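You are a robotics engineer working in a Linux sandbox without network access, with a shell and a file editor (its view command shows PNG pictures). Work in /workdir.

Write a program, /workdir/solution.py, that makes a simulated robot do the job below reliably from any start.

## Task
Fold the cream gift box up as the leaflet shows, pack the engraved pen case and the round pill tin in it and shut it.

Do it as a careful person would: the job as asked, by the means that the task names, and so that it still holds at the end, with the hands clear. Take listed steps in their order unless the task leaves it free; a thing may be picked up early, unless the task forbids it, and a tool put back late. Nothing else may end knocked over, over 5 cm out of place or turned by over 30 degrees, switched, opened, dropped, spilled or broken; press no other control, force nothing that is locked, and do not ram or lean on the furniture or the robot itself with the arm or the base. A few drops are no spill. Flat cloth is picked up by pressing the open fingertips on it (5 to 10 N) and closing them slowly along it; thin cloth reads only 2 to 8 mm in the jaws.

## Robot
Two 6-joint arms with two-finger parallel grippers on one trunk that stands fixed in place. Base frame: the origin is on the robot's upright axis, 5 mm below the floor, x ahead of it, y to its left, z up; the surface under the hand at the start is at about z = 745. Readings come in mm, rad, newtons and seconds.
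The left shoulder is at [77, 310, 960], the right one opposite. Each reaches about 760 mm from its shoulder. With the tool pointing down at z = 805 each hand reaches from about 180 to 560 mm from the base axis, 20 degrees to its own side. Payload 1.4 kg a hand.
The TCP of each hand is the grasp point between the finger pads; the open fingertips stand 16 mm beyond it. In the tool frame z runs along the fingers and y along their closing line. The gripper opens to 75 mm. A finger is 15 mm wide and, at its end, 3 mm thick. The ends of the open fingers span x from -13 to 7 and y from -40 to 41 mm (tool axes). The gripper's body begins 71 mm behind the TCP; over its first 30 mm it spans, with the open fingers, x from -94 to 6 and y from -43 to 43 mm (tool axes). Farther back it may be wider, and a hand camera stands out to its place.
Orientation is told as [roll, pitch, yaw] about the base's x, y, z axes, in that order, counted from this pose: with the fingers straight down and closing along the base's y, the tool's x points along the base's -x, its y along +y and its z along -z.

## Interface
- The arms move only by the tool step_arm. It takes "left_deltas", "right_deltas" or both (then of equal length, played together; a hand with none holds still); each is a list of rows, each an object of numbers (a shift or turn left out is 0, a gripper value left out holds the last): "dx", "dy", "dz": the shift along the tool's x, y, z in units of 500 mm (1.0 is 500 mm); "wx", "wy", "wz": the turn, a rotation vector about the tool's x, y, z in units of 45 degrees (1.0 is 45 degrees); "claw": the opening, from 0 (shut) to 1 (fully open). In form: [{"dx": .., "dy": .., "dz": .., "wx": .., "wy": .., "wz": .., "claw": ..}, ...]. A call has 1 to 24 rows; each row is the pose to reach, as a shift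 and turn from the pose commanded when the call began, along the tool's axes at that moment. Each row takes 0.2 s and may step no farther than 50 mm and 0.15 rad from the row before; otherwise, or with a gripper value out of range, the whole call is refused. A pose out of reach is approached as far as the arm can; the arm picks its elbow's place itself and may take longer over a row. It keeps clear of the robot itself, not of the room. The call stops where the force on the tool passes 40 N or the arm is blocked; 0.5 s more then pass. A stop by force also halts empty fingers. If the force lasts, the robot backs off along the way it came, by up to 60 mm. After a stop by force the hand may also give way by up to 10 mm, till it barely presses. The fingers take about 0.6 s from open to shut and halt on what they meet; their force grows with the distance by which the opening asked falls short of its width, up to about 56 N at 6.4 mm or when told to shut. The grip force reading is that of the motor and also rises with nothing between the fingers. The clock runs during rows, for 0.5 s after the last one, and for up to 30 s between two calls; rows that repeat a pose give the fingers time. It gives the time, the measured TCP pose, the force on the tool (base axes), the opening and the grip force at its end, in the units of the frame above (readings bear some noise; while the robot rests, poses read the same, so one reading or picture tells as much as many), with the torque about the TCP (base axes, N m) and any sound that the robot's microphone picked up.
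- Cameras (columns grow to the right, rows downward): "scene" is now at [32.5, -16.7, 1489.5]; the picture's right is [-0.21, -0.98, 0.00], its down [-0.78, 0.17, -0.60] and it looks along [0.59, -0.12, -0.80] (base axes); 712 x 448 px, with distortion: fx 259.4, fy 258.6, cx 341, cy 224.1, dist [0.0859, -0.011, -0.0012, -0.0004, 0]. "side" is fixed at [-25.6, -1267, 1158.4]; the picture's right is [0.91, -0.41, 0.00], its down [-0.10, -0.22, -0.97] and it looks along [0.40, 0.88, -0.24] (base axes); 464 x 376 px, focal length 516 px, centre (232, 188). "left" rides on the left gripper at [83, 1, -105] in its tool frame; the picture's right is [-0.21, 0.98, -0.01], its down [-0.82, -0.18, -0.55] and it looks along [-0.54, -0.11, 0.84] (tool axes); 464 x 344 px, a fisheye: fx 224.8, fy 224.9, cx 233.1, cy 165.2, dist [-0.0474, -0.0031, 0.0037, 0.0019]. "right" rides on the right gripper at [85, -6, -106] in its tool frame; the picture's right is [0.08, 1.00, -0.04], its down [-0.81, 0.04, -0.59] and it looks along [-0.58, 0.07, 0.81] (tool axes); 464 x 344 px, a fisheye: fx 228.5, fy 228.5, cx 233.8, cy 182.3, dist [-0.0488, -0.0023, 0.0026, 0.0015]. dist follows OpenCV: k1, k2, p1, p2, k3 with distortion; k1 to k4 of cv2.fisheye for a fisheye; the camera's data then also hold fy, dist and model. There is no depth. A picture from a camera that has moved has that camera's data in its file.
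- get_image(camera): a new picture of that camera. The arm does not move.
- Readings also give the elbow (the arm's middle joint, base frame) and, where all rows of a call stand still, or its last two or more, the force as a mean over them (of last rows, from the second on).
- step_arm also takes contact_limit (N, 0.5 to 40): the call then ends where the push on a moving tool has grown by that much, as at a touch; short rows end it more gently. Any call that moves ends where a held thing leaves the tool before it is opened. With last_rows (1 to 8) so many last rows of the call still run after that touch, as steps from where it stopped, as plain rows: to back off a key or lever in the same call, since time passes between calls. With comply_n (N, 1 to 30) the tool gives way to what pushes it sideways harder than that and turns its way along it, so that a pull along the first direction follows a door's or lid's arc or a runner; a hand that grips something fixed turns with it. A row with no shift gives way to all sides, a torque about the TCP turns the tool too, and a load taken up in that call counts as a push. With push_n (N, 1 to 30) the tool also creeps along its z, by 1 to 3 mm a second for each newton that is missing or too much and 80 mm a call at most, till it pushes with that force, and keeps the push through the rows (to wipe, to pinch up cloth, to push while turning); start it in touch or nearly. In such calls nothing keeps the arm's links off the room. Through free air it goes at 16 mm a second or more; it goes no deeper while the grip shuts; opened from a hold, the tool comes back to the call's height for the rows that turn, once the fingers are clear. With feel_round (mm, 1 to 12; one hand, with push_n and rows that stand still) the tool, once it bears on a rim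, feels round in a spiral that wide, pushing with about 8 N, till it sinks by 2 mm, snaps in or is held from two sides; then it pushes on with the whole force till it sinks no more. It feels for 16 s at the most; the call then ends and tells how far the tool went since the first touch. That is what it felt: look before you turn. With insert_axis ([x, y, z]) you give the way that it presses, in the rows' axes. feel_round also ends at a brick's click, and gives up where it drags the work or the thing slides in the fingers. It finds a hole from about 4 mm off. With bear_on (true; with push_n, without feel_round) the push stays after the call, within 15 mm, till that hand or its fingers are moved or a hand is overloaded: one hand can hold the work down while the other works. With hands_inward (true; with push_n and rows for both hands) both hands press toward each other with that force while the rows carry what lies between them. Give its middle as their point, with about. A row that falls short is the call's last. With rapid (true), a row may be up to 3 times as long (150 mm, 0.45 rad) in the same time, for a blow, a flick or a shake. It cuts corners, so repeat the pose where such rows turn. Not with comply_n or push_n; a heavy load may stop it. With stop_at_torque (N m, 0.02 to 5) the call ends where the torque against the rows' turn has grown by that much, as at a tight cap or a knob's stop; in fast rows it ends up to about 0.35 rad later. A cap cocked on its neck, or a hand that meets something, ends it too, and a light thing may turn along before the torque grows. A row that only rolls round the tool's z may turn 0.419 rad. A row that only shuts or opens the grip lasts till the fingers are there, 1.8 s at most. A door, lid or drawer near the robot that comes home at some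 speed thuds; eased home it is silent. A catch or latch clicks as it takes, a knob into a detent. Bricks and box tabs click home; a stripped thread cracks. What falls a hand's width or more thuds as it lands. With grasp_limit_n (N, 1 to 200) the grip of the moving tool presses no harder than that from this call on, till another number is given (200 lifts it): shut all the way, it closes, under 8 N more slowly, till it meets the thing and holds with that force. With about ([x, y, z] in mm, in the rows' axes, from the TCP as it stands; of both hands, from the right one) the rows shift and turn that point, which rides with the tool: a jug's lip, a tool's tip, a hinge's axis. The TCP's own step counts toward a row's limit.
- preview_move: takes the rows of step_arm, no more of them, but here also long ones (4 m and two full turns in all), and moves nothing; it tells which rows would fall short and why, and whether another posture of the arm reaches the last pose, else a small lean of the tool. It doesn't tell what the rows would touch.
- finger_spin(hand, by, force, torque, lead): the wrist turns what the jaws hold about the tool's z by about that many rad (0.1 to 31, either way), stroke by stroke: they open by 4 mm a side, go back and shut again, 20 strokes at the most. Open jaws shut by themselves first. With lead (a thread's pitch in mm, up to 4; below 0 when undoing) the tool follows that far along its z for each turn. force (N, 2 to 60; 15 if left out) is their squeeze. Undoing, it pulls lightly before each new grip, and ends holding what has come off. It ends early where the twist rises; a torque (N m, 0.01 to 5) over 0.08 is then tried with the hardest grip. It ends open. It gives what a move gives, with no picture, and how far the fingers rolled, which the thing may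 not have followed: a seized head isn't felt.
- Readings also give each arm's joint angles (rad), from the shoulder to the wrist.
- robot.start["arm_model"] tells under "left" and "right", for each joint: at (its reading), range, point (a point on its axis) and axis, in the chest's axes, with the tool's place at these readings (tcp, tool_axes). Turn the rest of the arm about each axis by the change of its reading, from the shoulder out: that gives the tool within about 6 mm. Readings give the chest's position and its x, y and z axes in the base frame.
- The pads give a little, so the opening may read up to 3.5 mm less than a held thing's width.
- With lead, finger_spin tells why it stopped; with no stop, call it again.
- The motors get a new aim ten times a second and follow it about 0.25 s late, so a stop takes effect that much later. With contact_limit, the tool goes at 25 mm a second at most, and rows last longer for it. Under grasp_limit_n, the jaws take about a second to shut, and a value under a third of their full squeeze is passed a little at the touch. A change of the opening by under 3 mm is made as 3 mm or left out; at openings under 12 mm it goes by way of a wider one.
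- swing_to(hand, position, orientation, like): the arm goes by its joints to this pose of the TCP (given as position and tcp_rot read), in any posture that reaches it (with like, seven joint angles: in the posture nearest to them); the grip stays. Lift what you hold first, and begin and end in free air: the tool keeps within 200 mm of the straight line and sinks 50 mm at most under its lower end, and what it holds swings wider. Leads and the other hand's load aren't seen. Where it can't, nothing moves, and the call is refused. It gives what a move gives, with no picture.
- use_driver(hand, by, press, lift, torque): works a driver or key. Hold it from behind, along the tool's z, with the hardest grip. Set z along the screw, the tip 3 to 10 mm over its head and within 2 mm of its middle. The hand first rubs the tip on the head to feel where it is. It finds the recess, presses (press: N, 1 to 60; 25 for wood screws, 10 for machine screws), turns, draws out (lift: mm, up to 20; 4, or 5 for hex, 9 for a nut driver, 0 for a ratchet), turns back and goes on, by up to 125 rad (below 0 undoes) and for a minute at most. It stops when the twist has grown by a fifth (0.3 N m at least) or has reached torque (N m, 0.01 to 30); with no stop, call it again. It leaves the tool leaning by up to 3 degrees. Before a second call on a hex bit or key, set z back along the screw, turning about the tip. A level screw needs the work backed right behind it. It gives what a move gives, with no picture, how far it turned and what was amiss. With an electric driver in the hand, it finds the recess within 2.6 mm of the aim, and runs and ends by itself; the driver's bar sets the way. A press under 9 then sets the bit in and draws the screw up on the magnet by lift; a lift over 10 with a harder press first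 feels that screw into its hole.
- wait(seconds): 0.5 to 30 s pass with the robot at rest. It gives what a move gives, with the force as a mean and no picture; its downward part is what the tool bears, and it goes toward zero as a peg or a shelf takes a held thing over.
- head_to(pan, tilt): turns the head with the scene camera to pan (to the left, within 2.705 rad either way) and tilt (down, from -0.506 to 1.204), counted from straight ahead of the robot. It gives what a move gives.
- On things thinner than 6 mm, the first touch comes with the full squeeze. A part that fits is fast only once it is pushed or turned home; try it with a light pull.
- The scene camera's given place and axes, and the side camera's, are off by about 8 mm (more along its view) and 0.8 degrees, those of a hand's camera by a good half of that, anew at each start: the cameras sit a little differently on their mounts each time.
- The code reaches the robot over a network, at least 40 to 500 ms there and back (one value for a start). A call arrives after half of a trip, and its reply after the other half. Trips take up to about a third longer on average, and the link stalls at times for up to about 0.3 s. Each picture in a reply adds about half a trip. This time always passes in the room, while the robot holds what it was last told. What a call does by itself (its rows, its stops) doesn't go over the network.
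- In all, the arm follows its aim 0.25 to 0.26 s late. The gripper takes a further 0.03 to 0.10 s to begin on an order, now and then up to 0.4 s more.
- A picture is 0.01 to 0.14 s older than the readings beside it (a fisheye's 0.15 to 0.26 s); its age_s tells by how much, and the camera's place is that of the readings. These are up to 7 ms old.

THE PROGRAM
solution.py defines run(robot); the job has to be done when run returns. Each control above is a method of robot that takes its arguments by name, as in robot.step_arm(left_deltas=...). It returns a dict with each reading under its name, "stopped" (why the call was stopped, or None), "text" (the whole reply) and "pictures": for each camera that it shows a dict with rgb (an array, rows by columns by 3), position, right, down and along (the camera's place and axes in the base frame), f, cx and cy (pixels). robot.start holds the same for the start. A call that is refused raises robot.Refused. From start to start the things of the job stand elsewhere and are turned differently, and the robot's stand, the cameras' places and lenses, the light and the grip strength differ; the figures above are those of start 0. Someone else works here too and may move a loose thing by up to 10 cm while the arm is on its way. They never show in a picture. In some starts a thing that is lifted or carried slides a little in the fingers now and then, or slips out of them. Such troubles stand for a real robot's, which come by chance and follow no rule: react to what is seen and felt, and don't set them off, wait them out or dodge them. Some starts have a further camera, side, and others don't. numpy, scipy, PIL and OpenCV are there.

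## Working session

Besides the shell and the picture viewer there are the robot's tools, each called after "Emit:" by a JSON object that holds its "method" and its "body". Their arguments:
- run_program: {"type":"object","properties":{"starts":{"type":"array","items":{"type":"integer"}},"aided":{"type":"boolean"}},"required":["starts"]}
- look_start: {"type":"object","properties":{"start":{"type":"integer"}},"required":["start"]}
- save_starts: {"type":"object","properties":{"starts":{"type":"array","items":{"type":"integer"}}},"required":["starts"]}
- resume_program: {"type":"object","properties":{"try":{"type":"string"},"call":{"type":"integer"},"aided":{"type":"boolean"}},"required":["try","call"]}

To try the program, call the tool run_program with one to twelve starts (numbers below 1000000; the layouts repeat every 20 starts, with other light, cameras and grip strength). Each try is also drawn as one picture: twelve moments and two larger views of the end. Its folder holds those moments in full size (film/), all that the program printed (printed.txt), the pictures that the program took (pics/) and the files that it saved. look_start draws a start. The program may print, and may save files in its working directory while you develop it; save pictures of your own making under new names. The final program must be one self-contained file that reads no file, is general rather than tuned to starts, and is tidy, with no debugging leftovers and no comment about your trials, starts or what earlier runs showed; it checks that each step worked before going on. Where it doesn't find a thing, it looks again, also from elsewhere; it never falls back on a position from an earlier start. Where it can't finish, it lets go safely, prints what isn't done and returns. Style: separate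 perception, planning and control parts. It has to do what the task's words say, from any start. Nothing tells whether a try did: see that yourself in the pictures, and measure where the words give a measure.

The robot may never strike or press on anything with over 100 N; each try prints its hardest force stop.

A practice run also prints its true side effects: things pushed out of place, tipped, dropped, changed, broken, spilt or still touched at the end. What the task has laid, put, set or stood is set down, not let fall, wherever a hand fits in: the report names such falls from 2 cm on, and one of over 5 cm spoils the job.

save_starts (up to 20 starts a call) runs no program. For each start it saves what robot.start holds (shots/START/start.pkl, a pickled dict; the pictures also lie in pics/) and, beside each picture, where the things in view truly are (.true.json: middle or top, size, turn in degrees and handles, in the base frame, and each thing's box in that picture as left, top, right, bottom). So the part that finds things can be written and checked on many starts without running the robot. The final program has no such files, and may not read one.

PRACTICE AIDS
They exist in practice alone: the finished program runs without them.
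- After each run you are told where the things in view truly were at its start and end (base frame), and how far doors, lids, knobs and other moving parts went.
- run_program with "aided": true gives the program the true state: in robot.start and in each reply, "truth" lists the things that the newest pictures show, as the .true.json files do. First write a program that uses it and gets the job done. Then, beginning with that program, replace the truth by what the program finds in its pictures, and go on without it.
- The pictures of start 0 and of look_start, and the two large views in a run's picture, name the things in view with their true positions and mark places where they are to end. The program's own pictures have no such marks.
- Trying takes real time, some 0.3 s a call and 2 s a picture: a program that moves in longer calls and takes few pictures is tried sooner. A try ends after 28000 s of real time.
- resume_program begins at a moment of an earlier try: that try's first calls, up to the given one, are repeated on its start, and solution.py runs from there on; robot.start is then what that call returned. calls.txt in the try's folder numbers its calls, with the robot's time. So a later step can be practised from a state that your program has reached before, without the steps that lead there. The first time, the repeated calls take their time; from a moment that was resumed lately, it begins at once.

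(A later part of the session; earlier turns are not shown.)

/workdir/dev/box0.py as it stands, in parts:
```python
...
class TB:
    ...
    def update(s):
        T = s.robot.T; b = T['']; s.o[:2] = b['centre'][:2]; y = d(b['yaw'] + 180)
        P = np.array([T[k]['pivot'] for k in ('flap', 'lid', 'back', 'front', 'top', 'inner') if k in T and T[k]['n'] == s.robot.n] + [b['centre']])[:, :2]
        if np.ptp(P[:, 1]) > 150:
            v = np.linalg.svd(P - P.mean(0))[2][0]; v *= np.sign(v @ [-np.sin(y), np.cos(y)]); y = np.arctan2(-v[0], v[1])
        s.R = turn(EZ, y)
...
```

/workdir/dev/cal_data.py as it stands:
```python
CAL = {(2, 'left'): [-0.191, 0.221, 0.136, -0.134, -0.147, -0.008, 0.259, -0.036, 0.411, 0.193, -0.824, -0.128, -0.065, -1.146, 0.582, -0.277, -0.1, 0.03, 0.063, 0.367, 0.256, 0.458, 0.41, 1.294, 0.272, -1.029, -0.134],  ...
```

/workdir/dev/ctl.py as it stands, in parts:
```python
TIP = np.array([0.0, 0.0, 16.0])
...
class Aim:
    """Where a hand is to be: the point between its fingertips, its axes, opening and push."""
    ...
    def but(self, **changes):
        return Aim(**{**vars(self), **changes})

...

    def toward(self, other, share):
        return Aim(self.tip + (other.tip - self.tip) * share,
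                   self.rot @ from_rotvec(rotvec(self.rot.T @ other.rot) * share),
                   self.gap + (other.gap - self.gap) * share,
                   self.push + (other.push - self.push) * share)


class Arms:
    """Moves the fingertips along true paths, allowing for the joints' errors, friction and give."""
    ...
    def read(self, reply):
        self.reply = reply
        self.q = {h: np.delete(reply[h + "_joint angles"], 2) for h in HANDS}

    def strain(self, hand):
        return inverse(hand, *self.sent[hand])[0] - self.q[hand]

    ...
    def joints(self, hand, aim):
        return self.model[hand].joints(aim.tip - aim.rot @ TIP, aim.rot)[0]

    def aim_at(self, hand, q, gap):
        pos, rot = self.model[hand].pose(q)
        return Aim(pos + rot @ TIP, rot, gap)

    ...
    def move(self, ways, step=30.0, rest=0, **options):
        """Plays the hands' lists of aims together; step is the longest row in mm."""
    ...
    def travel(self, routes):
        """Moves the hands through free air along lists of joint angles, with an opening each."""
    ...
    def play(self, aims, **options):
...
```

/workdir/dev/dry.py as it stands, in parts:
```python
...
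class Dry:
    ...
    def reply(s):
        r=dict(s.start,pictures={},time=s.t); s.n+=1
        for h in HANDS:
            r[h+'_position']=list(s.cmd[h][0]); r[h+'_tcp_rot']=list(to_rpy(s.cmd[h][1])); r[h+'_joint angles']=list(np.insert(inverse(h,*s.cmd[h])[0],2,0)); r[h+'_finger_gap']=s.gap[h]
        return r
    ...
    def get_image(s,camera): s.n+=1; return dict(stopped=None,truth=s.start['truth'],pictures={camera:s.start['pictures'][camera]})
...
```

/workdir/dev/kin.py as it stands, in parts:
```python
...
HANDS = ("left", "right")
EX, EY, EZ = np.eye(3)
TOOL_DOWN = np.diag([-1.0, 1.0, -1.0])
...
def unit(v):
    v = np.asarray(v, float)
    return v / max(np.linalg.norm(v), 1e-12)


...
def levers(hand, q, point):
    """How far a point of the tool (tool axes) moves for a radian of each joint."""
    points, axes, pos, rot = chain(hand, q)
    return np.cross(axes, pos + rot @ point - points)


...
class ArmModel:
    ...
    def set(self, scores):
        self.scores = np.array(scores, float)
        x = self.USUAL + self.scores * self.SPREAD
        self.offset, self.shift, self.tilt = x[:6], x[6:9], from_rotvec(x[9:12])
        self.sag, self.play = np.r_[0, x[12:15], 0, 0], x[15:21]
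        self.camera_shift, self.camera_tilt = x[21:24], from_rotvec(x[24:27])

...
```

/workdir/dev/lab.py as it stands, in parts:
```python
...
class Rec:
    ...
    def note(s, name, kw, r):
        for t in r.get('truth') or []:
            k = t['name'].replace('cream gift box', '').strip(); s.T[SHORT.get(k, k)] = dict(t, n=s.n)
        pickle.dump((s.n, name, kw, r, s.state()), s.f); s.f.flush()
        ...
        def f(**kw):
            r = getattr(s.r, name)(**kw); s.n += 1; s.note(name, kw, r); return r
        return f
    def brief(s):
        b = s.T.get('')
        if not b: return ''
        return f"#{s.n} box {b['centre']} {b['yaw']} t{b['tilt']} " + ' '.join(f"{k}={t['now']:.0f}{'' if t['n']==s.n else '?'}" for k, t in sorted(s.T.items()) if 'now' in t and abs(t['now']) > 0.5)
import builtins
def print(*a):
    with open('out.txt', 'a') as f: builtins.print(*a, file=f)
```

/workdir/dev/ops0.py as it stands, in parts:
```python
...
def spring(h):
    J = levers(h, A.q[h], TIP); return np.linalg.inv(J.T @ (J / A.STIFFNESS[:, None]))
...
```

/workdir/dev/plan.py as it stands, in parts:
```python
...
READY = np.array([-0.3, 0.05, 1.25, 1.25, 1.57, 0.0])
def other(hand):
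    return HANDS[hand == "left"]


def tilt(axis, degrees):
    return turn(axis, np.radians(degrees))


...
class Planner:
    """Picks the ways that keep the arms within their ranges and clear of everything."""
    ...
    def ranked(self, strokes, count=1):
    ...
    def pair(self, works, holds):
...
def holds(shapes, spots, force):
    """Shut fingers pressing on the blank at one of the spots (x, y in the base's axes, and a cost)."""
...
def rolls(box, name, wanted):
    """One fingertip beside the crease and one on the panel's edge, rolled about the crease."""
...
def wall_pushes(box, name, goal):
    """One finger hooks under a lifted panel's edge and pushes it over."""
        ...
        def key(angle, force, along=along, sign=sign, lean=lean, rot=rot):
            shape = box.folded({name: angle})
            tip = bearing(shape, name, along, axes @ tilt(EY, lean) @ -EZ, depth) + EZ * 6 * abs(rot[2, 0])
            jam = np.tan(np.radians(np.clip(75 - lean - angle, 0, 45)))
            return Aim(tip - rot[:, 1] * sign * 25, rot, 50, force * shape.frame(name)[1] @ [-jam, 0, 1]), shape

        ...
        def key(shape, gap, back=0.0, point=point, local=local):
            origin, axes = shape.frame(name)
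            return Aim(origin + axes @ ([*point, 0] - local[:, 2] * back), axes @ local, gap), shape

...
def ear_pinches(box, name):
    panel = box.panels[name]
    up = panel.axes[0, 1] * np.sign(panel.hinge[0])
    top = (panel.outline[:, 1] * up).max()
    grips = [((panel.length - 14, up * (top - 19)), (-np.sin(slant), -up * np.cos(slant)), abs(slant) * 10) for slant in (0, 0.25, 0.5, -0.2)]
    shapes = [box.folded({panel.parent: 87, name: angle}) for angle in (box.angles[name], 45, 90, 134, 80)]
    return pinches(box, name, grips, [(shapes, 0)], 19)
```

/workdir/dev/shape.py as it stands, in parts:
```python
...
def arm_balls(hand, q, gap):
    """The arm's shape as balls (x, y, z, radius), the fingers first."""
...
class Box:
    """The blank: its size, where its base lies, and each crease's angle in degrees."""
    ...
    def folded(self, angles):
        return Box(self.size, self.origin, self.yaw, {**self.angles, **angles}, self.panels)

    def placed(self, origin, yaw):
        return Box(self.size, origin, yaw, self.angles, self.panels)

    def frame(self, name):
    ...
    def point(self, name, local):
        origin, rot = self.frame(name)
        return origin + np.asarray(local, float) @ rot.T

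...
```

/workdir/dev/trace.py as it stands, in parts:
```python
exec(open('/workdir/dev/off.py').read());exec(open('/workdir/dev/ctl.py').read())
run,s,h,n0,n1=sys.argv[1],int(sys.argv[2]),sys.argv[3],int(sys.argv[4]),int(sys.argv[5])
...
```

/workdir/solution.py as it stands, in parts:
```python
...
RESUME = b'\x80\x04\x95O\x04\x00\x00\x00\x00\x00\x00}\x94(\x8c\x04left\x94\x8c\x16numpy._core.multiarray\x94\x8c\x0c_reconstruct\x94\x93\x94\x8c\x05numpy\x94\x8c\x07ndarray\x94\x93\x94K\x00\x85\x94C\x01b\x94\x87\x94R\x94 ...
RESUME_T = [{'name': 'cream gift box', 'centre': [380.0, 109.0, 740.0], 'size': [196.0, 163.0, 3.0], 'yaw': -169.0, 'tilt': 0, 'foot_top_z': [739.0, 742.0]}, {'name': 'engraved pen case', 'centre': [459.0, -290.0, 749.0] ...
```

```bash
cd /workdir && cat > dev/act.py <<'E'


class Failed(Exception):
    """A step can't be done or didn't work."""


class Hands:
    """Carries out the planned strokes."""

    def __init__(self, arms, planner):
        self.arms, self.planner = arms, planner
        self.box = None

    def go(self, hand, aim):
        arms = self.arms
        blocker = arm_balls(other(hand), arms.q[other(hand)], arms.aim[other(hand)].gap)
        route = self.planner.route(hand, arms.joints(hand, aim), aim.gap, self.box, blocker)
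        if route is None:
            raise Failed("no free way for the " + hand + " hand")
        arms.travel({hand: (route, aim.gap)})

    def park(self, *hands):
        for hand in hands or HANDS:
            if np.abs(self.arms.q[hand] - READY).max() > 0.1:
                self.go(hand, self.arms.aim_at(hand, READY, self.arms.aim[hand].gap))

    def begin(self, work, hold):
        self.go(hold.hand, hold.aims[0])
        self.go(work.hand, work.aims[0])
        self.arms.move({hold.hand: [hold.aims[1].but(push=np.zeros(3)), hold.aims[1]]}, step=10)

    def end(self, work, hold):
        self.arms.move({hold.hand: [hold.aims[1].but(push=np.zeros(3)), hold.aims[0]]}, step=15)
        self.park(work.hand, hold.hand)

    def roll(self, stroke, length):
        arms, hand, pose = self.arms, stroke.hand, stroke.pose
        gap = length + 15
        level = -np.degrees(2.9 / (length + 7))
        self.go(hand, stroke.aims[0])
        arms.move({hand: [pose(level, 0, gap, gap), pose(level, 0, gap, gap, 8)]}, step=5); o = [st(hand, stroke)]
        while arms.reply[hand + "_grip_force"] < 2 and gap > length + 5:
            gap -= 3.2
            arms.move({hand: pose(level, 0, gap, gap, 10)}); o.append(st(hand, stroke))
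        span = arms.reply[hand + "_finger_gap"]
        arms.move({hand: pose(level, 0, span, gap, 24)})
        arms.play({hand: [pose(level, 0, span, length - 8, 24)]}, grasp_limit_n=15); o.append(st(hand, stroke))
        for angle in np.linspace(0, stroke.top, 4)[1:]:
            arms.move({hand: pose(angle, 0, span, length - 8, 24)}, step=4); o.append((round(angle), *st(hand, stroke)))
        print('roll', hand, *o)
        arms.play({hand: [pose(stroke.top, 0, span, span + 6, force) for force in (18, 12, 6, 0)]}, grasp_limit_n=200)
        arms.move({hand: stroke.aims[-1]}, step=12)

    def follow(self, hand, keys, normals, limit, stride=12.0):
        """Pushes along a way of aims, raising the force as far as the card needs; keys(i, force) gives an aim."""
        arms = self.arms
        tips = np.array([keys(i, 0).tip for i in range(len(normals))])
        run = np.r_[0, np.cumsum(np.linalg.norm(np.diff(tips, axis=0), axis=1))]
        at, force, stalls, o = 0, 2.0, 0, []
        while stalls < 4 and run[-1] - run[at] > 2:
            ahead = min(np.searchsorted(run, run[at] + stride), len(run) - 1)
            arms.move({hand: [keys((at + ahead + 1) // 2, force), keys(ahead, force)]}, step=8)
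            tip = arms.at(hand).tip
            felt = arms.aim[hand].push + arms.spring(hand) @ (arms.aim[hand].tip - tip)
            reached = int(np.linalg.norm(tips - tip, axis=1).argmin())
            stalls = stalls + 1 if run[reached] - run[at] < 2 else 0
            at, force = reached, float(np.clip(felt @ normals[reached], 1, limit)); o.append(f"{at}:{dbg()} f{force:.1f};")
        print('follow', *o)
        return force

    def push_wall(self, work, name, goal):
        arms, hand = self.arms, work.hand
        angles = np.arange(self.box.angles[name], goal + 1, 2.0)
        normals = [self.box.folded({name: a}).frame(name)[1][:, 2] for a in angles]
        arms.move({hand: [work.aims[1], work.key(angles[0], 1)[0]]}, step=6)
        force = self.follow(hand, lambda i, f: work.key(angles[i], f)[0], normals, 14)
        arms.move({hand: work.key(goal, force + 1)[0]}, rest=20); show('over')
        arms.move({hand: [work.key(a, f)[0] for a, f in ((goal - 15, force / 2), (goal - 35, 0))] + work.aims[-2:]}, step=8)

    def pinch(self, work):
        arms, hand = self.arms, work.hand
        arms.move({hand: work.aims[1]}, step=8, rest=1); show('at', [hand])
        arms.move({hand: work.aims[1].but(gap=0)}, rest=1); show('pinch', [hand])
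        for before, after in zip(work.shapes, work.shapes[1:]):
            arms.move({hand: [work.key(before.toward(after, share), 0)[0] for share in np.linspace(0, 1, 9)[1:]]}, step=10,
                      rest=12 * (after is work.shapes[-2])); show('turn', [hand])
        arms.move({hand: [work.key(work.shapes[-1], 22)[0]] * 3 + work.aims[-1:]}, step=10)
E
python3 - <<'E'
s=open('/workdir/dev/shape.py').read()
s=s.replace('''    def placed(''','''    def toward(self, other, share):
        return self.folded({name: a + (other.angles[name] - a) * share for name, a in self.angles.items()})

    def placed(''')
open('/workdir/dev/shape.py','w').write(s)
s=open('/workdir/dev/ctl.py').read()
s=s.replace('''    def aim_at(''','''    def spring(self, hand):
        """The fingertips' stiffness in N/mm."""
        arms = levers(hand, self.q[hand], TIP)
        return np.linalg.inv(arms.T @ (arms / self.STIFFNESS[:, None]))

    def aim_at(''')
open('/workdir/dev/ctl.py','w').write(s)
s=open('/workdir/dev/lab.py').read()
a=s.index('SHORT ='); b=s.index('\n',a)
s=s[:a]+"SHORT = {'lid flap':'flap','right front ear':'front ear-','left front ear':'front ear+','right back ear':'back ear-','left back ear':'back ear+','left lid wing':'wing+','right lid wing':'wing-','lid':'lid','inner wall':'inner','wall top':'top','front wall':'front','back wall':'back','left side':'side+','right side':'side-'}"+s[b:]
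a=s.index('    def brief'); b=s.index('import builtins')
s=s[:a]+'''    seen = {}
    def brief(s, pose=True):
        cur = {k.replace('ront ear', 'e').replace('ack ear', 'e'): round(t['now']) for k, t in s.T.items() if 'now' in t}; b = s.T.get('')
        if b: cur['box'] = tuple(round(x) for x in (*b['centre'], (b['yaw'] + 360) % 360 - 180, b['tilt']))
        ch = {k: v for k, v in cur.items() if np.abs(np.subtract(v, s.seen.get(k, 0))).max() > 1}; s.seen.update(ch)
        return ' '.join(f'{k}={v}'.replace(' ', '') for k, v in ch.items())
'''+s[b:]
open('/workdir/dev/lab.py','w').write(s)
E
cat > dev/box1.py <<'E'
d = np.radians
def setup(rob, s, dims, z):
    global A, P, Hn, robot, DIMS, Z
    robot = Rec(rob); A = Arms(robot); P = Planner(A); Hn = Hands(A, P); DIMS, Z = dims, z
    for h in HANDS: A.model[h].set(CAL[s, h]); A.aim[h] = A.at(h)
    robot.state = lambda: (dict(A.sent), {h: vars(A.aim[h]) for h in HANDS}, dict(A.drive))
    if 'RESUME' in globals():
        robot.f.seek(0); robot.f.truncate(); robot.note('start', {}, dict(robot.start, truth=RESUME_T))
        A.sent, aims, A.drive = pickle.loads(RESUME); A.aim = {h: Aim(**aims[h]) for h in HANDS}
    Hn.box = truebox()
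def truebox():
    T = robot.T; b = T['']; y = d(b['yaw'] + 180); n = b['n']
    Pv = np.array([T[k]['pivot'] for k in ('flap', 'lid', 'back', 'front', 'top', 'inner') if k in T and T[k]['n'] == n] + [b['centre']])[:, :2]
    o = np.array(b['centre'][:2])
    if len(Pv) > 2:
        v = np.linalg.svd(Pv - Pv.mean(0))[2][0]; v *= np.sign(v @ [-np.sin(y), np.cos(y)]); y = np.arctan2(-v[0], v[1])
    return Box(DIMS, (*o, Z), y, {k: t['now'] for k, t in T.items() if 'now' in t})
def look():
    robot.get_image(camera='scene'); Hn.box = truebox(); show('look'); return Hn.box
def felt(h):
    J = levers(h, A.q[h], TIP); w = 1 / (A.FRICTION * A.STIFFNESS)
    return np.linalg.lstsq(J * w[:, None], (A.strain(h) - A.drive[h] * A.FRICTION + A.DROOP) * A.STIFFNESS * w, rcond=None)[0]
def dbg(): return robot.brief()
def show(t='', hs=()):
    R = Hn.box.rot.T; snd = [l for l in A.reply['text'].split('\n') if 'sound' in l or 'click' in l or 'heard' in l]
    print(t, f'#{robot.n}', robot.brief(), *[f"| {h[0]} e{R@(A.at(h).tip - A.aim[h].tip)} f{R@felt(h)} g{A.reply[h+'_finger_gap']}/{A.reply[h+'_grip_force']:.0f}" for h in hs], *snd)
def st(h, s): return (A.reply[h + '_finger_gap'], round(A.reply[h + '_grip_force']), robot.brief())
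def desc(*ss):
    for s in ss: print('  plan', s.hand, 'margin', round(s.margin), s.why, 'cost', round(s.cost), 'tip', (Hn.box.rot.T @ (s.aims[1].tip - Hn.box.origin)).round(), 'z', Hn.box.rot.T @ s.aims[1].rot[:, 2], 'x', Hn.box.rot.T @ s.aims[1].rot[:, 0])
def do_roll(name, top, need):
    for k in range(3):
        b = Hn.box
        if b.angles[name] >= need: return
        s = P.ranked(rolls(b, name, top))[0]; desc(s); Hn.roll(s, b.panels[name].length); Hn.box = truebox(); Hn.park(); look()
    assert Hn.box.angles[name] >= need
def do_wall(name, spots):
    b = Hn.box; w, h, m = P.pair(wall_pushes(b, name, 135), holds([b, b.folded({name: 135})], spots, 22)); desc(w, h)
    Hn.begin(w, h); Hn.push_wall(w, name, 135); Hn.box = truebox(); Hn.end(w, h); look(); assert Hn.box.angles[name] > 60
def do_pinch(works, hs):
    w, h, m = P.pair(works, hs); desc(w, h)
    Hn.begin(w, h); Hn.pinch(w); Hn.box = truebox(); Hn.end(w, h); look()
E
cat > dev/e10.py <<'E'
def run(rob):
    setup(rob, 2, (196, 163, 47), 738.6); Hn.park(); b = look()
    goal = b.placed((400, 60, Z), 0)
    def T(box, h, z, F=(0, 0, 0)):
        s = 1 if h == 'left' else -1
        return Aim(box.point('base', [0, -50 + 150 * s, 1.6 + z]), tilt(EX, -s * 15) @ TOOL_DOWN, 0, F)
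    for h in HANDS: Hn.go(h, T(b, h, 30))
    A.move({h: [T(b, h, 0), T(b, h, 0, -5 * EZ)] for h in HANDS}, step=8); show('down', HANDS)
    A.move({h: T(goal, h, 0, -5 * EZ) for h in HANDS}, step=6); show('drag', HANDS)
    A.move({h: T(goal, h, 0, -5 * EZ + 3 * unit(T(goal, h, 0).tip - T(b, h, 0).tip)) for h in HANDS}, step=6); show('drag', HANDS)
    A.move({h: [A.aim[h].but(tip=A.at(h).tip, push=[0, 0, 0]), A.aim[h].but(tip=A.at(h).tip + 40 * EZ, push=[0, 0, 0])] for h in HANDS}, step=10)
    Hn.box = truebox(); Hn.park(); look()
    for n, s in (('side+', 1), ('side-', -1)):
        do_roll(n, 40, 10); do_wall(n, [(s * u, v, 0) for u in (0, -30) for v in (-35, 35)])
    for n in ('front ear+', 'front ear-', 'back ear+', 'back ear-'):
        do_pinch(ear_pinches(Hn.box, n), holds([Hn.box], [(0, -200, 0), (0, 160, 0)], 10))
    do_roll('inner', 58, 18)
E
sed -i 's|cat dev/kin.py dev/cam.py dev/ctl.py dev/lab.py dev/cal_data.py dev/box0.py dev/ops0.py|cat dev/kin.py dev/cam.py dev/shape.py dev/ctl.py dev/plan.py dev/act.py dev/lab.py dev/cal_data.py dev/box1.py|' dev/mk; bash dev/mk e10; python3 dev/dry.py 2 2>&1 | tail -5; cat /tmp/dry/out.txt | cut -c1-200
```

```text
    ~~~~~~~^^^^^^^^^^^
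  File "/workdir/solution.py", line 785, in do_roll
    assert Hn.box.angles[name] >= need
           ^^^^^^^^^^^^^^^^^^^^^^^^^^^
AssertionError
look #3 box=(381,112,740,12,0)
down #6  | l e[-10.3   4.  -12.3] f[0.3 1.7 4.1] g0.0/0 | r e[-14.3  -2.9 -19.9] f[-0.4 -1.5  3.1] g0.0/0
drag #7  | l e[ -6.3   6.8 -13.7] f[0.3 0.1 1. ] g0.0/0 | r e[-6.2 -7.  -6.9] f[-0.3  0.2 -1.6] g0.0/0
drag #8  | l e[-1.  -5.  -8.3] f[0.3 0.1 1.1] g0.0/0 | r e[-12.6 -18.7 -11.8] f[-0.4  0.1 -1.4] g0.0/0
look #12 
  plan left margin 25 reach cost 0 tip [120.  -0.   2.] z [-0.1 -0.  -1. ] x [0. 1. 0.]
roll left (62.0, 0, '') (58.8, 0, '') (55.599999999999994, 0, '') (52.39999999999999, 0, '') (49.19999999999999, 0, '') (39.0, 0, '') (13, 39.0, 0, '') (27, 39.0, 0, '') (40, 39.0, 0, '')
look #29 
  plan left margin 25 reach cost 0 tip [120.  -0.   2.] z [-0.1 -0.  -1. ] x [0. 1. 0.]
roll left (62.0, 0, '') (58.8, 0, '') (55.599999999999994, 0, '') (52.39999999999999, 0, '') (49.19999999999999, 0, '') (39.0, 0, '') (13, 39.0, 0, '') (27, 39.0, 0, '') (40, 39.0, 0, '')
look #46 
  plan left margin 25 reach cost 0 tip [120.  -0.   2.] z [-0.1 -0.  -1. ] x [0. 1. 0.]
roll left (62.0, 0, '') (58.8, 0, '') (55.599999999999994, 0, '') (52.39999999999999, 0, '') (49.19999999999999, 0, '') (39.0, 0, '') (13, 39.0, 0, '') (27, 39.0, 0, '') (40, 39.0, 0, '')
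look #63 
```

```bash
cd /workdir && ls dev && cat dev/mk dev/out && wc -l dev/*.py && cat dev/kin.py dev/cam.py
```

```text
act.py
box0.py
box1.py
cal0.py
cal_data.py
cam.py
ctl.py
ctl0.py
dry.py
e1.py
e10.py
e2.py
e3.py
e4.py
e5.py
e6.py
e7.py
e8.py
e9.py
err0.py
err1.py
fit0.py
fr0.py
geo0.py
kin.py
lab.py
last
mk
mont.py
off.py
ops0.py
out
plan.py
shape.py
trace.py
cd /workdir; cat dev/kin.py dev/cam.py dev/shape.py dev/ctl.py dev/plan.py dev/act.py dev/lab.py dev/cal_data.py dev/box1.py dev/$1.py > solution.py
if [ -n "$2" ]; then python3 - $2 $3 >> solution.py <<'P'
exec(open('/workdir/dev/off.py').read())
L=load(sys.argv[1]); n=int(sys.argv[2]); T={}
for e in L[:n+1]:
    for t in e[3].get('truth') or []: T[t['name']]=t
print('RESUME =',repr(pickle.dumps(L[n][4]))); print('RESUME_T =',repr(list(T.values())))
P
fi
for r in $(bash /workdir/dev/last ${1:-1}); do echo "== $(basename $r)"; sed -E 's/ +/ /g; s/\.0?([], ])/\1/g; s/\[ /[/g' $r/out.txt; done
   87 dev/act.py
   28 dev/box0.py
   41 dev/box1.py
   21 dev/cal0.py
    1 dev/cal_data.py
   44 dev/cam.py
  131 dev/ctl.py
   47 dev/ctl0.py
   34 dev/dry.py
   28 dev/e1.py
   17 dev/e10.py
   31 dev/e2.py
   17 dev/e3.py
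   41 dev/e4.py
   26 dev/e5.py
   28 dev/e6.py
   26 dev/e7.py
   25 dev/e8.py
   11 dev/e9.py
   18 dev/err0.py
   27 dev/err1.py
   38 dev/fit0.py
   30 dev/fr0.py
   18 dev/geo0.py
  113 dev/kin.py
   24 dev/lab.py
   19 dev/mont.py
   37 dev/off.py
   52 dev/ops0.py
  214 dev/plan.py
  136 dev/shape.py
    7 dev/trace.py
 1417 total
import numpy as np
from scipy.spatial.transform import Rotation as Rot

HANDS = ("left", "right")
EX, EY, EZ = np.eye(3)
TOOL_DOWN = np.diag([-1.0, 1.0, -1.0])
TOOL_AT_ZERO = np.array([[0, 0, 1], [0, 1, 0], [-1, 0, 0]], float)
JOINT_RANGE = np.array([[-2.583, 3.019], [-1.536, 2.059], [0.035, 3.054],
                        [-1.536, 1.536], [0.035, 3.107], [-2.059, 2.059]])


def unit(v):
    v = np.asarray(v, float)
    return v / max(np.linalg.norm(v), 1e-12)


def turn(axis, angle):
    x, y, z = unit(axis)
    k = np.array([[0, -z, y], [z, 0, -x], [-y, x, 0]])
    return np.eye(3) + np.sin(angle) * k + (1 - np.cos(angle)) * k @ k


def rotvec(rot):
    return Rot.from_matrix(rot).as_rotvec()


def from_rotvec(v):
    return turn(v, np.linalg.norm(v))


def from_rpy(rpy):
    return Rot.from_euler("xyz", rpy).as_matrix() @ TOOL_DOWN


def to_rpy(rot):
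    return Rot.from_matrix(rot @ TOOL_DOWN).as_euler("xyz")


def chain(hand, q):
    """The joints' points and axes, and the tool's pose."""
    s = 1.0 if hand == "right" else -1.0
    base = np.array([60.0, -300.0 * s, 960.0])
    pan = turn(EZ, s * q[0])
    shoulder = base + pan @ [20, 0, 0]
    elbow = shoulder + pan @ turn(EY, q[1]) @ [0, 0, 264]
    cuff = elbow + pan @ turn(EY, q[1] + q[2] - np.pi / 2) @ [245, 0, 60]
    pitched = pan @ turn(EY, q[1] + q[2] + q[3] - np.pi / 2)
    wrist = cuff + pitched @ [74, 0, 0]
    rot = pitched @ turn(EZ, -s * (q[4] - np.pi / 2)) @ turn(EX, s * q[5]) @ TOOL_AT_ZERO
    points = np.array([base, shoulder, elbow, cuff, wrist, wrist])
    axes = np.array([s * EZ, pan[:, 1], pan[:, 1], pan[:, 1], -s * pitched[:, 2], s * rot[:, 2]])
    return points, axes, wrist + rot @ [44, 0, 166.3], rot


def forward(hand, q):
    return chain(hand, q)[2:]


def levers(hand, q, point):
    """How far a point of the tool (tool axes) moves for a radian of each joint."""
    points, axes, pos, rot = chain(hand, q)
    return np.cross(axes, pos + rot @ point - points)


def inverse(hand, pos, rot):
    """Joint angles for a tool pose, and by how many mm the arm could stretch farther."""
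    s = 1.0 if hand == "right" else -1.0
    wrist = pos - rot @ [44, 0, 166.3] - [60.0, -300.0 * s, 960.0]
    pan = np.arctan2(wrist[1], wrist[0])
    m = turn(EZ, -pan) @ rot @ TOOL_AT_ZERO.T
    pitch = np.arctan2(-m[2, 0], m[0, 0])
    yaw = np.arcsin(np.clip(m[1, 0], -1, 1))
    roll = np.arctan2(-m[1, 2], m[1, 1])
    out = np.hypot(wrist[0], wrist[1]) - 20 - 74 * np.cos(pitch)
    up = wrist[2] + 74 * np.sin(pitch)
    span, upper, fore = np.hypot(out, up), 264.0, np.hypot(245, 60)
    lean = np.arccos(np.clip((span ** 2 + upper ** 2 - fore ** 2) / (2 * span * upper), -1, 1))
    bend = np.arccos(np.clip((span ** 2 - upper ** 2 - fore ** 2) / (2 * upper * fore), -1, 1))
    q2 = np.arctan2(out, up) - lean
    q3 = bend + np.arctan2(60, 245)
    q = np.array([s * pan, q2, q3, pitch - q2 - q3 + np.pi / 2, np.pi / 2 - s * yaw, s * roll])
    return q, upper + fore - span


class ArmModel:
    """Where the tool and its camera truly are, for given motor readings."""

    SPREAD = np.r_[[0.04] * 6, [6.0] * 3, [0.02] * 3, [0.012] * 3, [0.002] * 6, [2.5] * 3, [0.007] * 3]
    USUAL = np.r_[np.zeros(12), 0.005, 0.012, 0.01, 0.004, 0, 0, 0, 0.0007, 0.001, np.zeros(6)]
    MIDDLE = np.array([380.0, 0.0, 780.0])

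    def __init__(self, hand):
        self.hand = hand
        self.set(np.zeros(len(self.SPREAD)))

    def set(self, scores):
        self.scores = np.array(scores, float)
        x = self.USUAL + self.scores * self.SPREAD
        self.offset, self.shift, self.tilt = x[:6], x[6:9], from_rotvec(x[9:12])
        self.sag, self.play = np.r_[0, x[12:15], 0, 0], x[15:21]
        self.camera_shift, self.camera_tilt = x[21:24], from_rotvec(x[24:27])

    def weight(self, q):
        return -levers(self.hand, q, [-40, 0, -110])[:, 2] / 400

    def pose(self, q, drive=0.0, weight=None):
        weight = self.weight(q) if weight is None else weight
        pos, rot = forward(self.hand, q + self.offset + self.sag * weight - self.play * drive)
        return self.MIDDLE + self.shift + self.tilt @ (pos - self.MIDDLE), self.tilt @ rot

    def joints(self, pos, rot):
        q, spare = inverse(self.hand, self.MIDDLE + self.tilt.T @ (pos - self.MIDDLE - self.shift), self.tilt.T @ rot)
        return q - self.offset - self.sag * self.weight(q), spare
import cv2


class Camera:
    """A picture with its lens and its place: rot has the columns right, down, along."""

    def __init__(self, pic):
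        self.rgb = np.asarray(pic["rgb"])
        self.pos = np.array(pic["position"], float)
        u, _, vt = np.linalg.svd(np.column_stack([pic["right"], pic["down"], pic["along"]]))
        self.rot = u @ vt
        self.focal = np.array([pic["f"], pic.get("fy", pic["f"])], float)
        self.centre = np.array([pic["cx"], pic["cy"]], float) - 0.5
        self.dist = np.zeros(5) if pic.get("dist") is None else np.array(pic["dist"], float)
        self.fisheye = pic.get("model") == "fisheye"

    def pixels(self, local):
        k = self.dist
        if self.fisheye:
            r = np.maximum(np.hypot(local[..., 0], local[..., 1]), 1e-9)
            a = np.minimum(np.arctan2(r, local[..., 2]), 1.6)
            a2 = a * a
            bent = a * (1 + a2 * (k[0] + a2 * (k[1] + a2 * (k[2] + a2 * k[3]))))
            flat = local[..., :2] * (bent / r)[..., None]
        else:
            depth = np.maximum(local[..., 2], np.hypot(local[..., 0], local[..., 1]) / 2.2 + 1e-9)
            x, y = local[..., 0] / depth, local[..., 1] / depth
            r2 = x * x + y * y
            g = 1 + r2 * (k[0] + r2 * (k[1] + r2 * k[4]))
            flat = np.stack([x * g + 2 * k[2] * x * y + k[3] * (r2 + 2 * x * x),
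                             y * g + k[2] * (r2 + 2 * y * y) + 2 * k[3] * x * y], -1)
        return flat * self.focal + self.centre

    def project(self, points):
        return self.pixels((np.asarray(points, float) - self.pos) @ self.rot)

    def rays(self, pixels):
        flat = ((np.asarray(pixels, float).reshape(-1, 1, 2) - self.centre) / self.focal)
        if self.fisheye:
            flat = cv2.fisheye.undistortPoints(flat, np.eye(3), self.dist[:4])
        else:
            flat = cv2.undistortPoints(flat, np.eye(3), self.dist)
        local = np.column_stack([flat.reshape(-1, 2), np.ones(len(flat))])
        return (local / np.linalg.norm(local, axis=1)[:, None]) @ self.rot.T
```

```bash
cd /workdir && cat dev/shape.py dev/ctl.py
```

```text
def beads(start, end, count, radius):
    return np.column_stack([np.linspace(start, end, count), np.full(count, float(radius))])


def finger_balls(side):
    rows = []
    for depth, count in ((3, 2), (14, 3), (28, 4), (45, 4), (65, 4)):
        half = 1.5 + 0.115 * depth
        rows.append(beads([7 - half, side * half, 16 - depth], [half - 8 - 1.05 * depth, side * half, 16 - depth], count, half))
    return np.vstack(rows + [[[-92, side * 9, -56, 10]]])


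FINGER_BALLS = np.vstack([finger_balls(1), finger_balls(-1)])
FINGERS = len(FINGER_BALLS)
HAND_BALLS = np.vstack([beads([x, -29, -86], [x, 29, -86], 3, 19) for x in (-8, -44, -80)]
                       + [beads([-44, 0, -120], [-44, 0, -180], 3, 34), beads([0, 0, -150], [62, 0, -120], 4, 10),
                          [[88, 0, -112, 21]]])


def hand_balls(pos, rot, gap):
    balls = np.vstack([FINGER_BALLS, HAND_BALLS])
    balls[:FINGERS, 1] += np.sign(balls[:FINGERS, 1]) * gap / 2
    balls[:, :3] = pos + balls[:, :3] @ rot.T
    return balls


def arm_balls(hand, q, gap):
    """The arm's shape as balls (x, y, z, radius), the fingers first."""
    points, axes, pos, rot = chain(hand, q)
    shoulder, elbow, cuff, wrist = points[1:5]
    knee = elbow + turn(axes[1], q[1] + q[2] - np.pi / 2) @ [0, 0, 60]
    motor = wrist + axes[4] * (55 if hand == "left" else -55)
    return np.vstack([hand_balls(pos, rot, gap), beads(motor, cuff, 3, 38), beads(cuff, knee, 7, 32),
                      beads(elbow, (elbow + shoulder) / 2, 3, 48)])


CARD = 3.2
STRIP = 2 * CARD


class Panel:
    """A flat part of the blank. Its axes: x away from its crease, y along it, z to the box's inside."""

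    def __init__(self, parent, hinge, out, outline):
        self.parent = parent
        self.hinge = np.array([*hinge, 0.0])
        self.axes = np.column_stack([[*out, 0], np.cross(EZ, [*out, 0]), EZ]).astype(float)
        outline = (np.array(outline, float) - hinge) @ self.axes[:2, :2]
        middle = outline - outline.mean(0)
        self.outline = outline[np.argsort(np.arctan2(middle[:, 1], middle[:, 0]))]
        self.length = self.outline[:, 0].max()


def cut_panels(width, depth, height):
    """The blank's panels, with x across the box and y toward its front wall."""
    a, b, h = width / 2, depth / 2, height
    lid, flap, rim, wing = -b - h, -b - h - depth + 10, b + h + STRIP, a - 4.3
    ear, ear_end, tall = b - 3.3, b - 3 + 0.313 * width, a + h - 1.5

    def both(*points):
        return [(s * x, y) for x, y in points for s in (1, -1)]

    panels = {"base": Panel(None, (0, 0), (1, 0), both((a, b), (a, -b))),
              "front": Panel("base", (0, b), (0, 1), both((a, b), (a, b + h))),
              "top": Panel("front", (0, b + h), (0, 1), both((a - 3, b + h), (a - 3, rim))),
              "inner": Panel("top", (0, rim), (0, 1), both((a - 3, rim), (a - 5, rim + h - 0.4))),
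              "back": Panel("base", (0, -b), (0, -1), both((a - 2, -b), (a - 2, lid))),
              "lid": Panel("back", (0, lid), (0, -1), both((wing, lid), (wing, flap))),
              "flap": Panel("lid", (0, flap), (0, -1), both((a - 10, flap), (a - 21.5, flap - h + 9)))}
    for s, mark in ((1, "+"), (-1, "-")):
        for name, parent, hinge, out, outline in (
                ("side", "base", (a, 0), (1, 0), [(a, ear), (a + h, ear), (a + h, -ear), (a, -ear)]),
                ("front ear", "side" + mark, (a + h / 2, ear), (0, 1),
                 [(a + 3, ear), (a + 3, ear_end), (tall - 10, ear_end), (tall, ear_end - 20), (tall, ear)]),
                ("back ear", "side" + mark, (a + h / 2, -ear), (0, -1),
                 [(a + 3, -ear), (a + 3, lid - 2), (tall - 10, lid - 2), (tall, lid + 19), (tall, -ear)]),
                ("wing", "lid", (wing, (lid + flap) / 2), (1, 0),
                 [(wing, lid - 3), (wing + 19, lid - 15), (wing + h - 8.5, lid - 47), (wing + h - 8.5, flap + 23),
                  (wing, flap + 7.5)])):
            panels[name + mark] = Panel(parent, *(np.multiply(p, (s, 1)) for p in (hinge, out, outline)))
    return panels


class Box:
    """The blank: its size, where its base lies, and each crease's angle in degrees."""

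    def __init__(self, size, origin, yaw, angles=None, panels=None):
        self.size, self.origin, self.yaw = np.array(size, float), np.array(origin, float), yaw
        self.rot = turn(EZ, yaw)
        self.panels = panels or cut_panels(*size)
        self.angles = {**dict.fromkeys(self.panels, 0.0), **(angles or {})}
        self.frames = {"base": (self.origin + EZ * CARD / 2, self.rot)}

    def folded(self, angles):
        return Box(self.size, self.origin, self.yaw, {**self.angles, **angles}, self.panels)

    def toward(self, other, share):
        return self.folded({name: a + (other.angles[name] - a) * share for name, a in self.angles.items()})

    def placed(self, origin, yaw):
        return Box(self.size, origin, yaw, self.angles, self.panels)

    def frame(self, name):
        if name not in self.frames:
            panel = self.panels[name]
            parent = self.panels[panel.parent]
            origin, rot = self.frame(panel.parent)
            flat = rot @ parent.axes.T
            self.frames[name] = (origin + flat @ (panel.hinge - parent.hinge),
                                 flat @ panel.axes @ turn(EY, -np.radians(self.angles[name])))
        return self.frames[name]

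    def point(self, name, local):
        origin, rot = self.frame(name)
        return origin + np.asarray(local, float) @ rot.T

    def corners(self, name):
        outline = self.panels[name].outline
        return self.point(name, np.column_stack([outline, np.zeros(len(outline))]))

    def distance(self, name, points):
        origin, rot = self.frame(name)
        return plate_distance((points - origin) @ rot, self.panels[name].outline) - CARD / 2


def beyond(flat, outline):
    """How far points lie outside a convex, anticlockwise outline (below 0 inside)."""
    edges = np.roll(outline, -1, 0) - outline
    normals = edges[:, ::-1] * [1, -1] / np.linalg.norm(edges, axis=1)[:, None]
    return (flat @ normals.T - (outline * normals).sum(1)).max(-1)


def plate_distance(local, outline):
    return np.hypot(np.maximum(beyond(local[..., :2], outline), 0), local[..., 2])


TIP = np.array([0.0, 0.0, 16.0])
OPENING = 75.0


class Stopped(Exception):
    """A move was cut short."""


class Aim:
    """Where a hand is to be: the point between its fingertips, its axes, opening and push."""

    def __init__(self, tip, rot, gap=0.0, push=(0.0, 0.0, 0.0)):
        self.tip, self.rot = np.array(tip, float), rot
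        self.gap, self.push = float(gap), np.array(push, float)

    def but(self, **changes):
        return Aim(**{**vars(self), **changes})

    def moved(self, shift):
        return self.but(tip=self.tip + shift)

    def toward(self, other, share):
        return Aim(self.tip + (other.tip - self.tip) * share,
                   self.rot @ from_rotvec(rotvec(self.rot.T @ other.rot) * share),
                   self.gap + (other.gap - self.gap) * share,
                   self.push + (other.push - self.push) * share)


class Arms:
    """Moves the fingertips along true paths, allowing for the joints' errors, friction and give."""

    STIFFNESS = np.array([80.0, 80.0, 80.0, 40.0, 10.0, 10.0]) * 1000
    FRICTION = np.array([0.0045, 0.014, 0.009, 0.007, 0.009, 0.008])
    DROOP = np.array([0.0, 0.0, 0.002, 0.0, 0.0, 0.0])

    def __init__(self, robot):
        self.robot = robot
        self.model = {h: ArmModel(h) for h in HANDS}
        self.sent = {h: (np.array(robot.start[h + "_position"]), from_rpy(robot.start[h + "_tcp_rot"])) for h in HANDS}
        self.drive = {h: np.zeros(6) for h in HANDS}
        self.trim = {h: np.zeros(6) for h in HANDS}
        self.read(robot.start)
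        self.aim = {h: self.at(h) for h in HANDS}

    def read(self, reply):
        self.reply = reply
        self.q = {h: np.delete(reply[h + "_joint angles"], 2) for h in HANDS}

    def strain(self, hand):
        return inverse(hand, *self.sent[hand])[0] - self.q[hand]

    def at(self, hand):
        pos, rot = self.model[hand].pose(self.q[hand], np.tanh(self.strain(hand) / 0.004))
        return Aim(pos + rot @ TIP, rot, np.clip(self.reply[hand + "_finger_gap"], 0, OPENING))

    def joints(self, hand, aim):
        return self.model[hand].joints(aim.tip - aim.rot @ TIP, aim.rot)[0]

    def spring(self, hand):
        """The fingertips' stiffness in N/mm."""
        arms = levers(hand, self.q[hand], TIP)
        return np.linalg.inv(arms.T @ (arms / self.STIFFNESS[:, None]))

    def aim_at(self, hand, q, gap):
        pos, rot = self.model[hand].pose(q)
        return Aim(pos + rot @ TIP, rot, gap)

    def _commands(self, hand, aims):
        before, out = self.joints(hand, self.aim[hand]), []
        for aim in aims:
            q = self.joints(hand, aim)
            self.drive[hand] = np.clip(self.drive[hand] + (q - before) / 0.002, -1, 1)
            before = q
            q = q + self.drive[hand] * (self.FRICTION + self.model[hand].play) - self.DROOP + self.trim[hand]
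            q = q + levers(hand, q, TIP) @ aim.push / self.STIFFNESS
            out.append((*forward(hand, q), aim.gap))
        self.aim[hand] = aims[-1]
        return out

    def move(self, ways, step=30.0, rest=0, **options):
        """Plays the hands' lists of aims together; step is the longest row in mm."""
        ways = {h: list(w) if isinstance(w, (list, tuple)) else [w] for h, w in ways.items()}
        legs = max(map(len, ways.values()))
        ways = {h: [self.aim[h]] + w + w[-1:] * (legs - len(w)) for h, w in ways.items()}
        aims = {h: [] for h in ways}
        for i in range(legs):
            count = int(np.ceil(max(max(np.linalg.norm(w[i + 1].tip - w[i].tip) / step, 1,
                                        np.linalg.norm(rotvec(w[i].rot.T @ w[i + 1].rot)) / min(0.1, step / 100),
                                        abs(w[i + 1].gap - w[i].gap) / 25,
                                        np.linalg.norm(w[i + 1].push - w[i].push) / 2.5) for w in ways.values())))
            for h, w in ways.items():
                aims[h] += [w[i].toward(w[i + 1], (k + 1) / count) for k in range(count)]
        self.play({h: a + a[-1:] * rest for h, a in aims.items()}, **options)

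    def travel(self, routes):
        """Moves the hands through free air along lists of joint angles, with an opening each."""
        aims = {h: [] for h in routes}
        for h, (route, gap) in routes.items():
            for q0, q1 in zip(route, route[1:]):
                count = int(max(np.abs(q1 - q0)[:3].sum() / 0.085, np.abs(q1 - q0).sum() / 0.14)) + 1
                aims[h] += [self.aim_at(h, q, gap) for q in np.linspace(q0, q1, count + 1)[1:]]
        count = max(map(len, aims.values()))
        self.play({h: [a[min((k + 1) * len(a) // count, len(a) - 1)] for k in range(-1, count)] for h, a in aims.items()})

    def play(self, aims, **options):
        rows = {h: self._commands(h, a) for h, a in aims.items()}
        for first in range(0, max(map(len, rows.values())), 24):
            call = {h + "_deltas": self._relative(h, r[first:first + 24]) for h, r in rows.items()}
            self.read(self.robot.step_arm(**call, **options))
            short = [h for h in rows if h + " hand out of reach" in self.reply["text"]]
            if self.reply["stopped"] or short:
                for h in rows:
                    if self.reply["stopped"] or h in short:
                        self.sent[h] = forward(h, self.q[h] + self.drive[h] * self.FRICTION * (not self.reply["stopped"]))
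                    self.aim[h] = self.at(h).but(gap=self.aim[h].gap)
                raise Stopped(self.reply["stopped"] or [l for l in self.reply["text"].split('\n') if 'out of reach' in l])

    def _relative(self, hand, commands):
        pos0, rot0 = self.sent[hand]
        self.sent[hand] = commands[-1][:2]
        names = ("dx", "dy", "dz", "wx", "wy", "wz", "claw")
        return [dict(zip(names, map(float, [*rot0.T @ (pos - pos0) / 500, *rotvec(rot0.T @ rot) / (np.pi / 4),
                                            np.clip(gap / OPENING, 0, 1)]))) for pos, rot, gap in commands]


def pointing(z, y):
    z = unit(z)
    y = unit(y - z * np.dot(y, z))
    return np.column_stack([np.cross(y, z), y, z])
```

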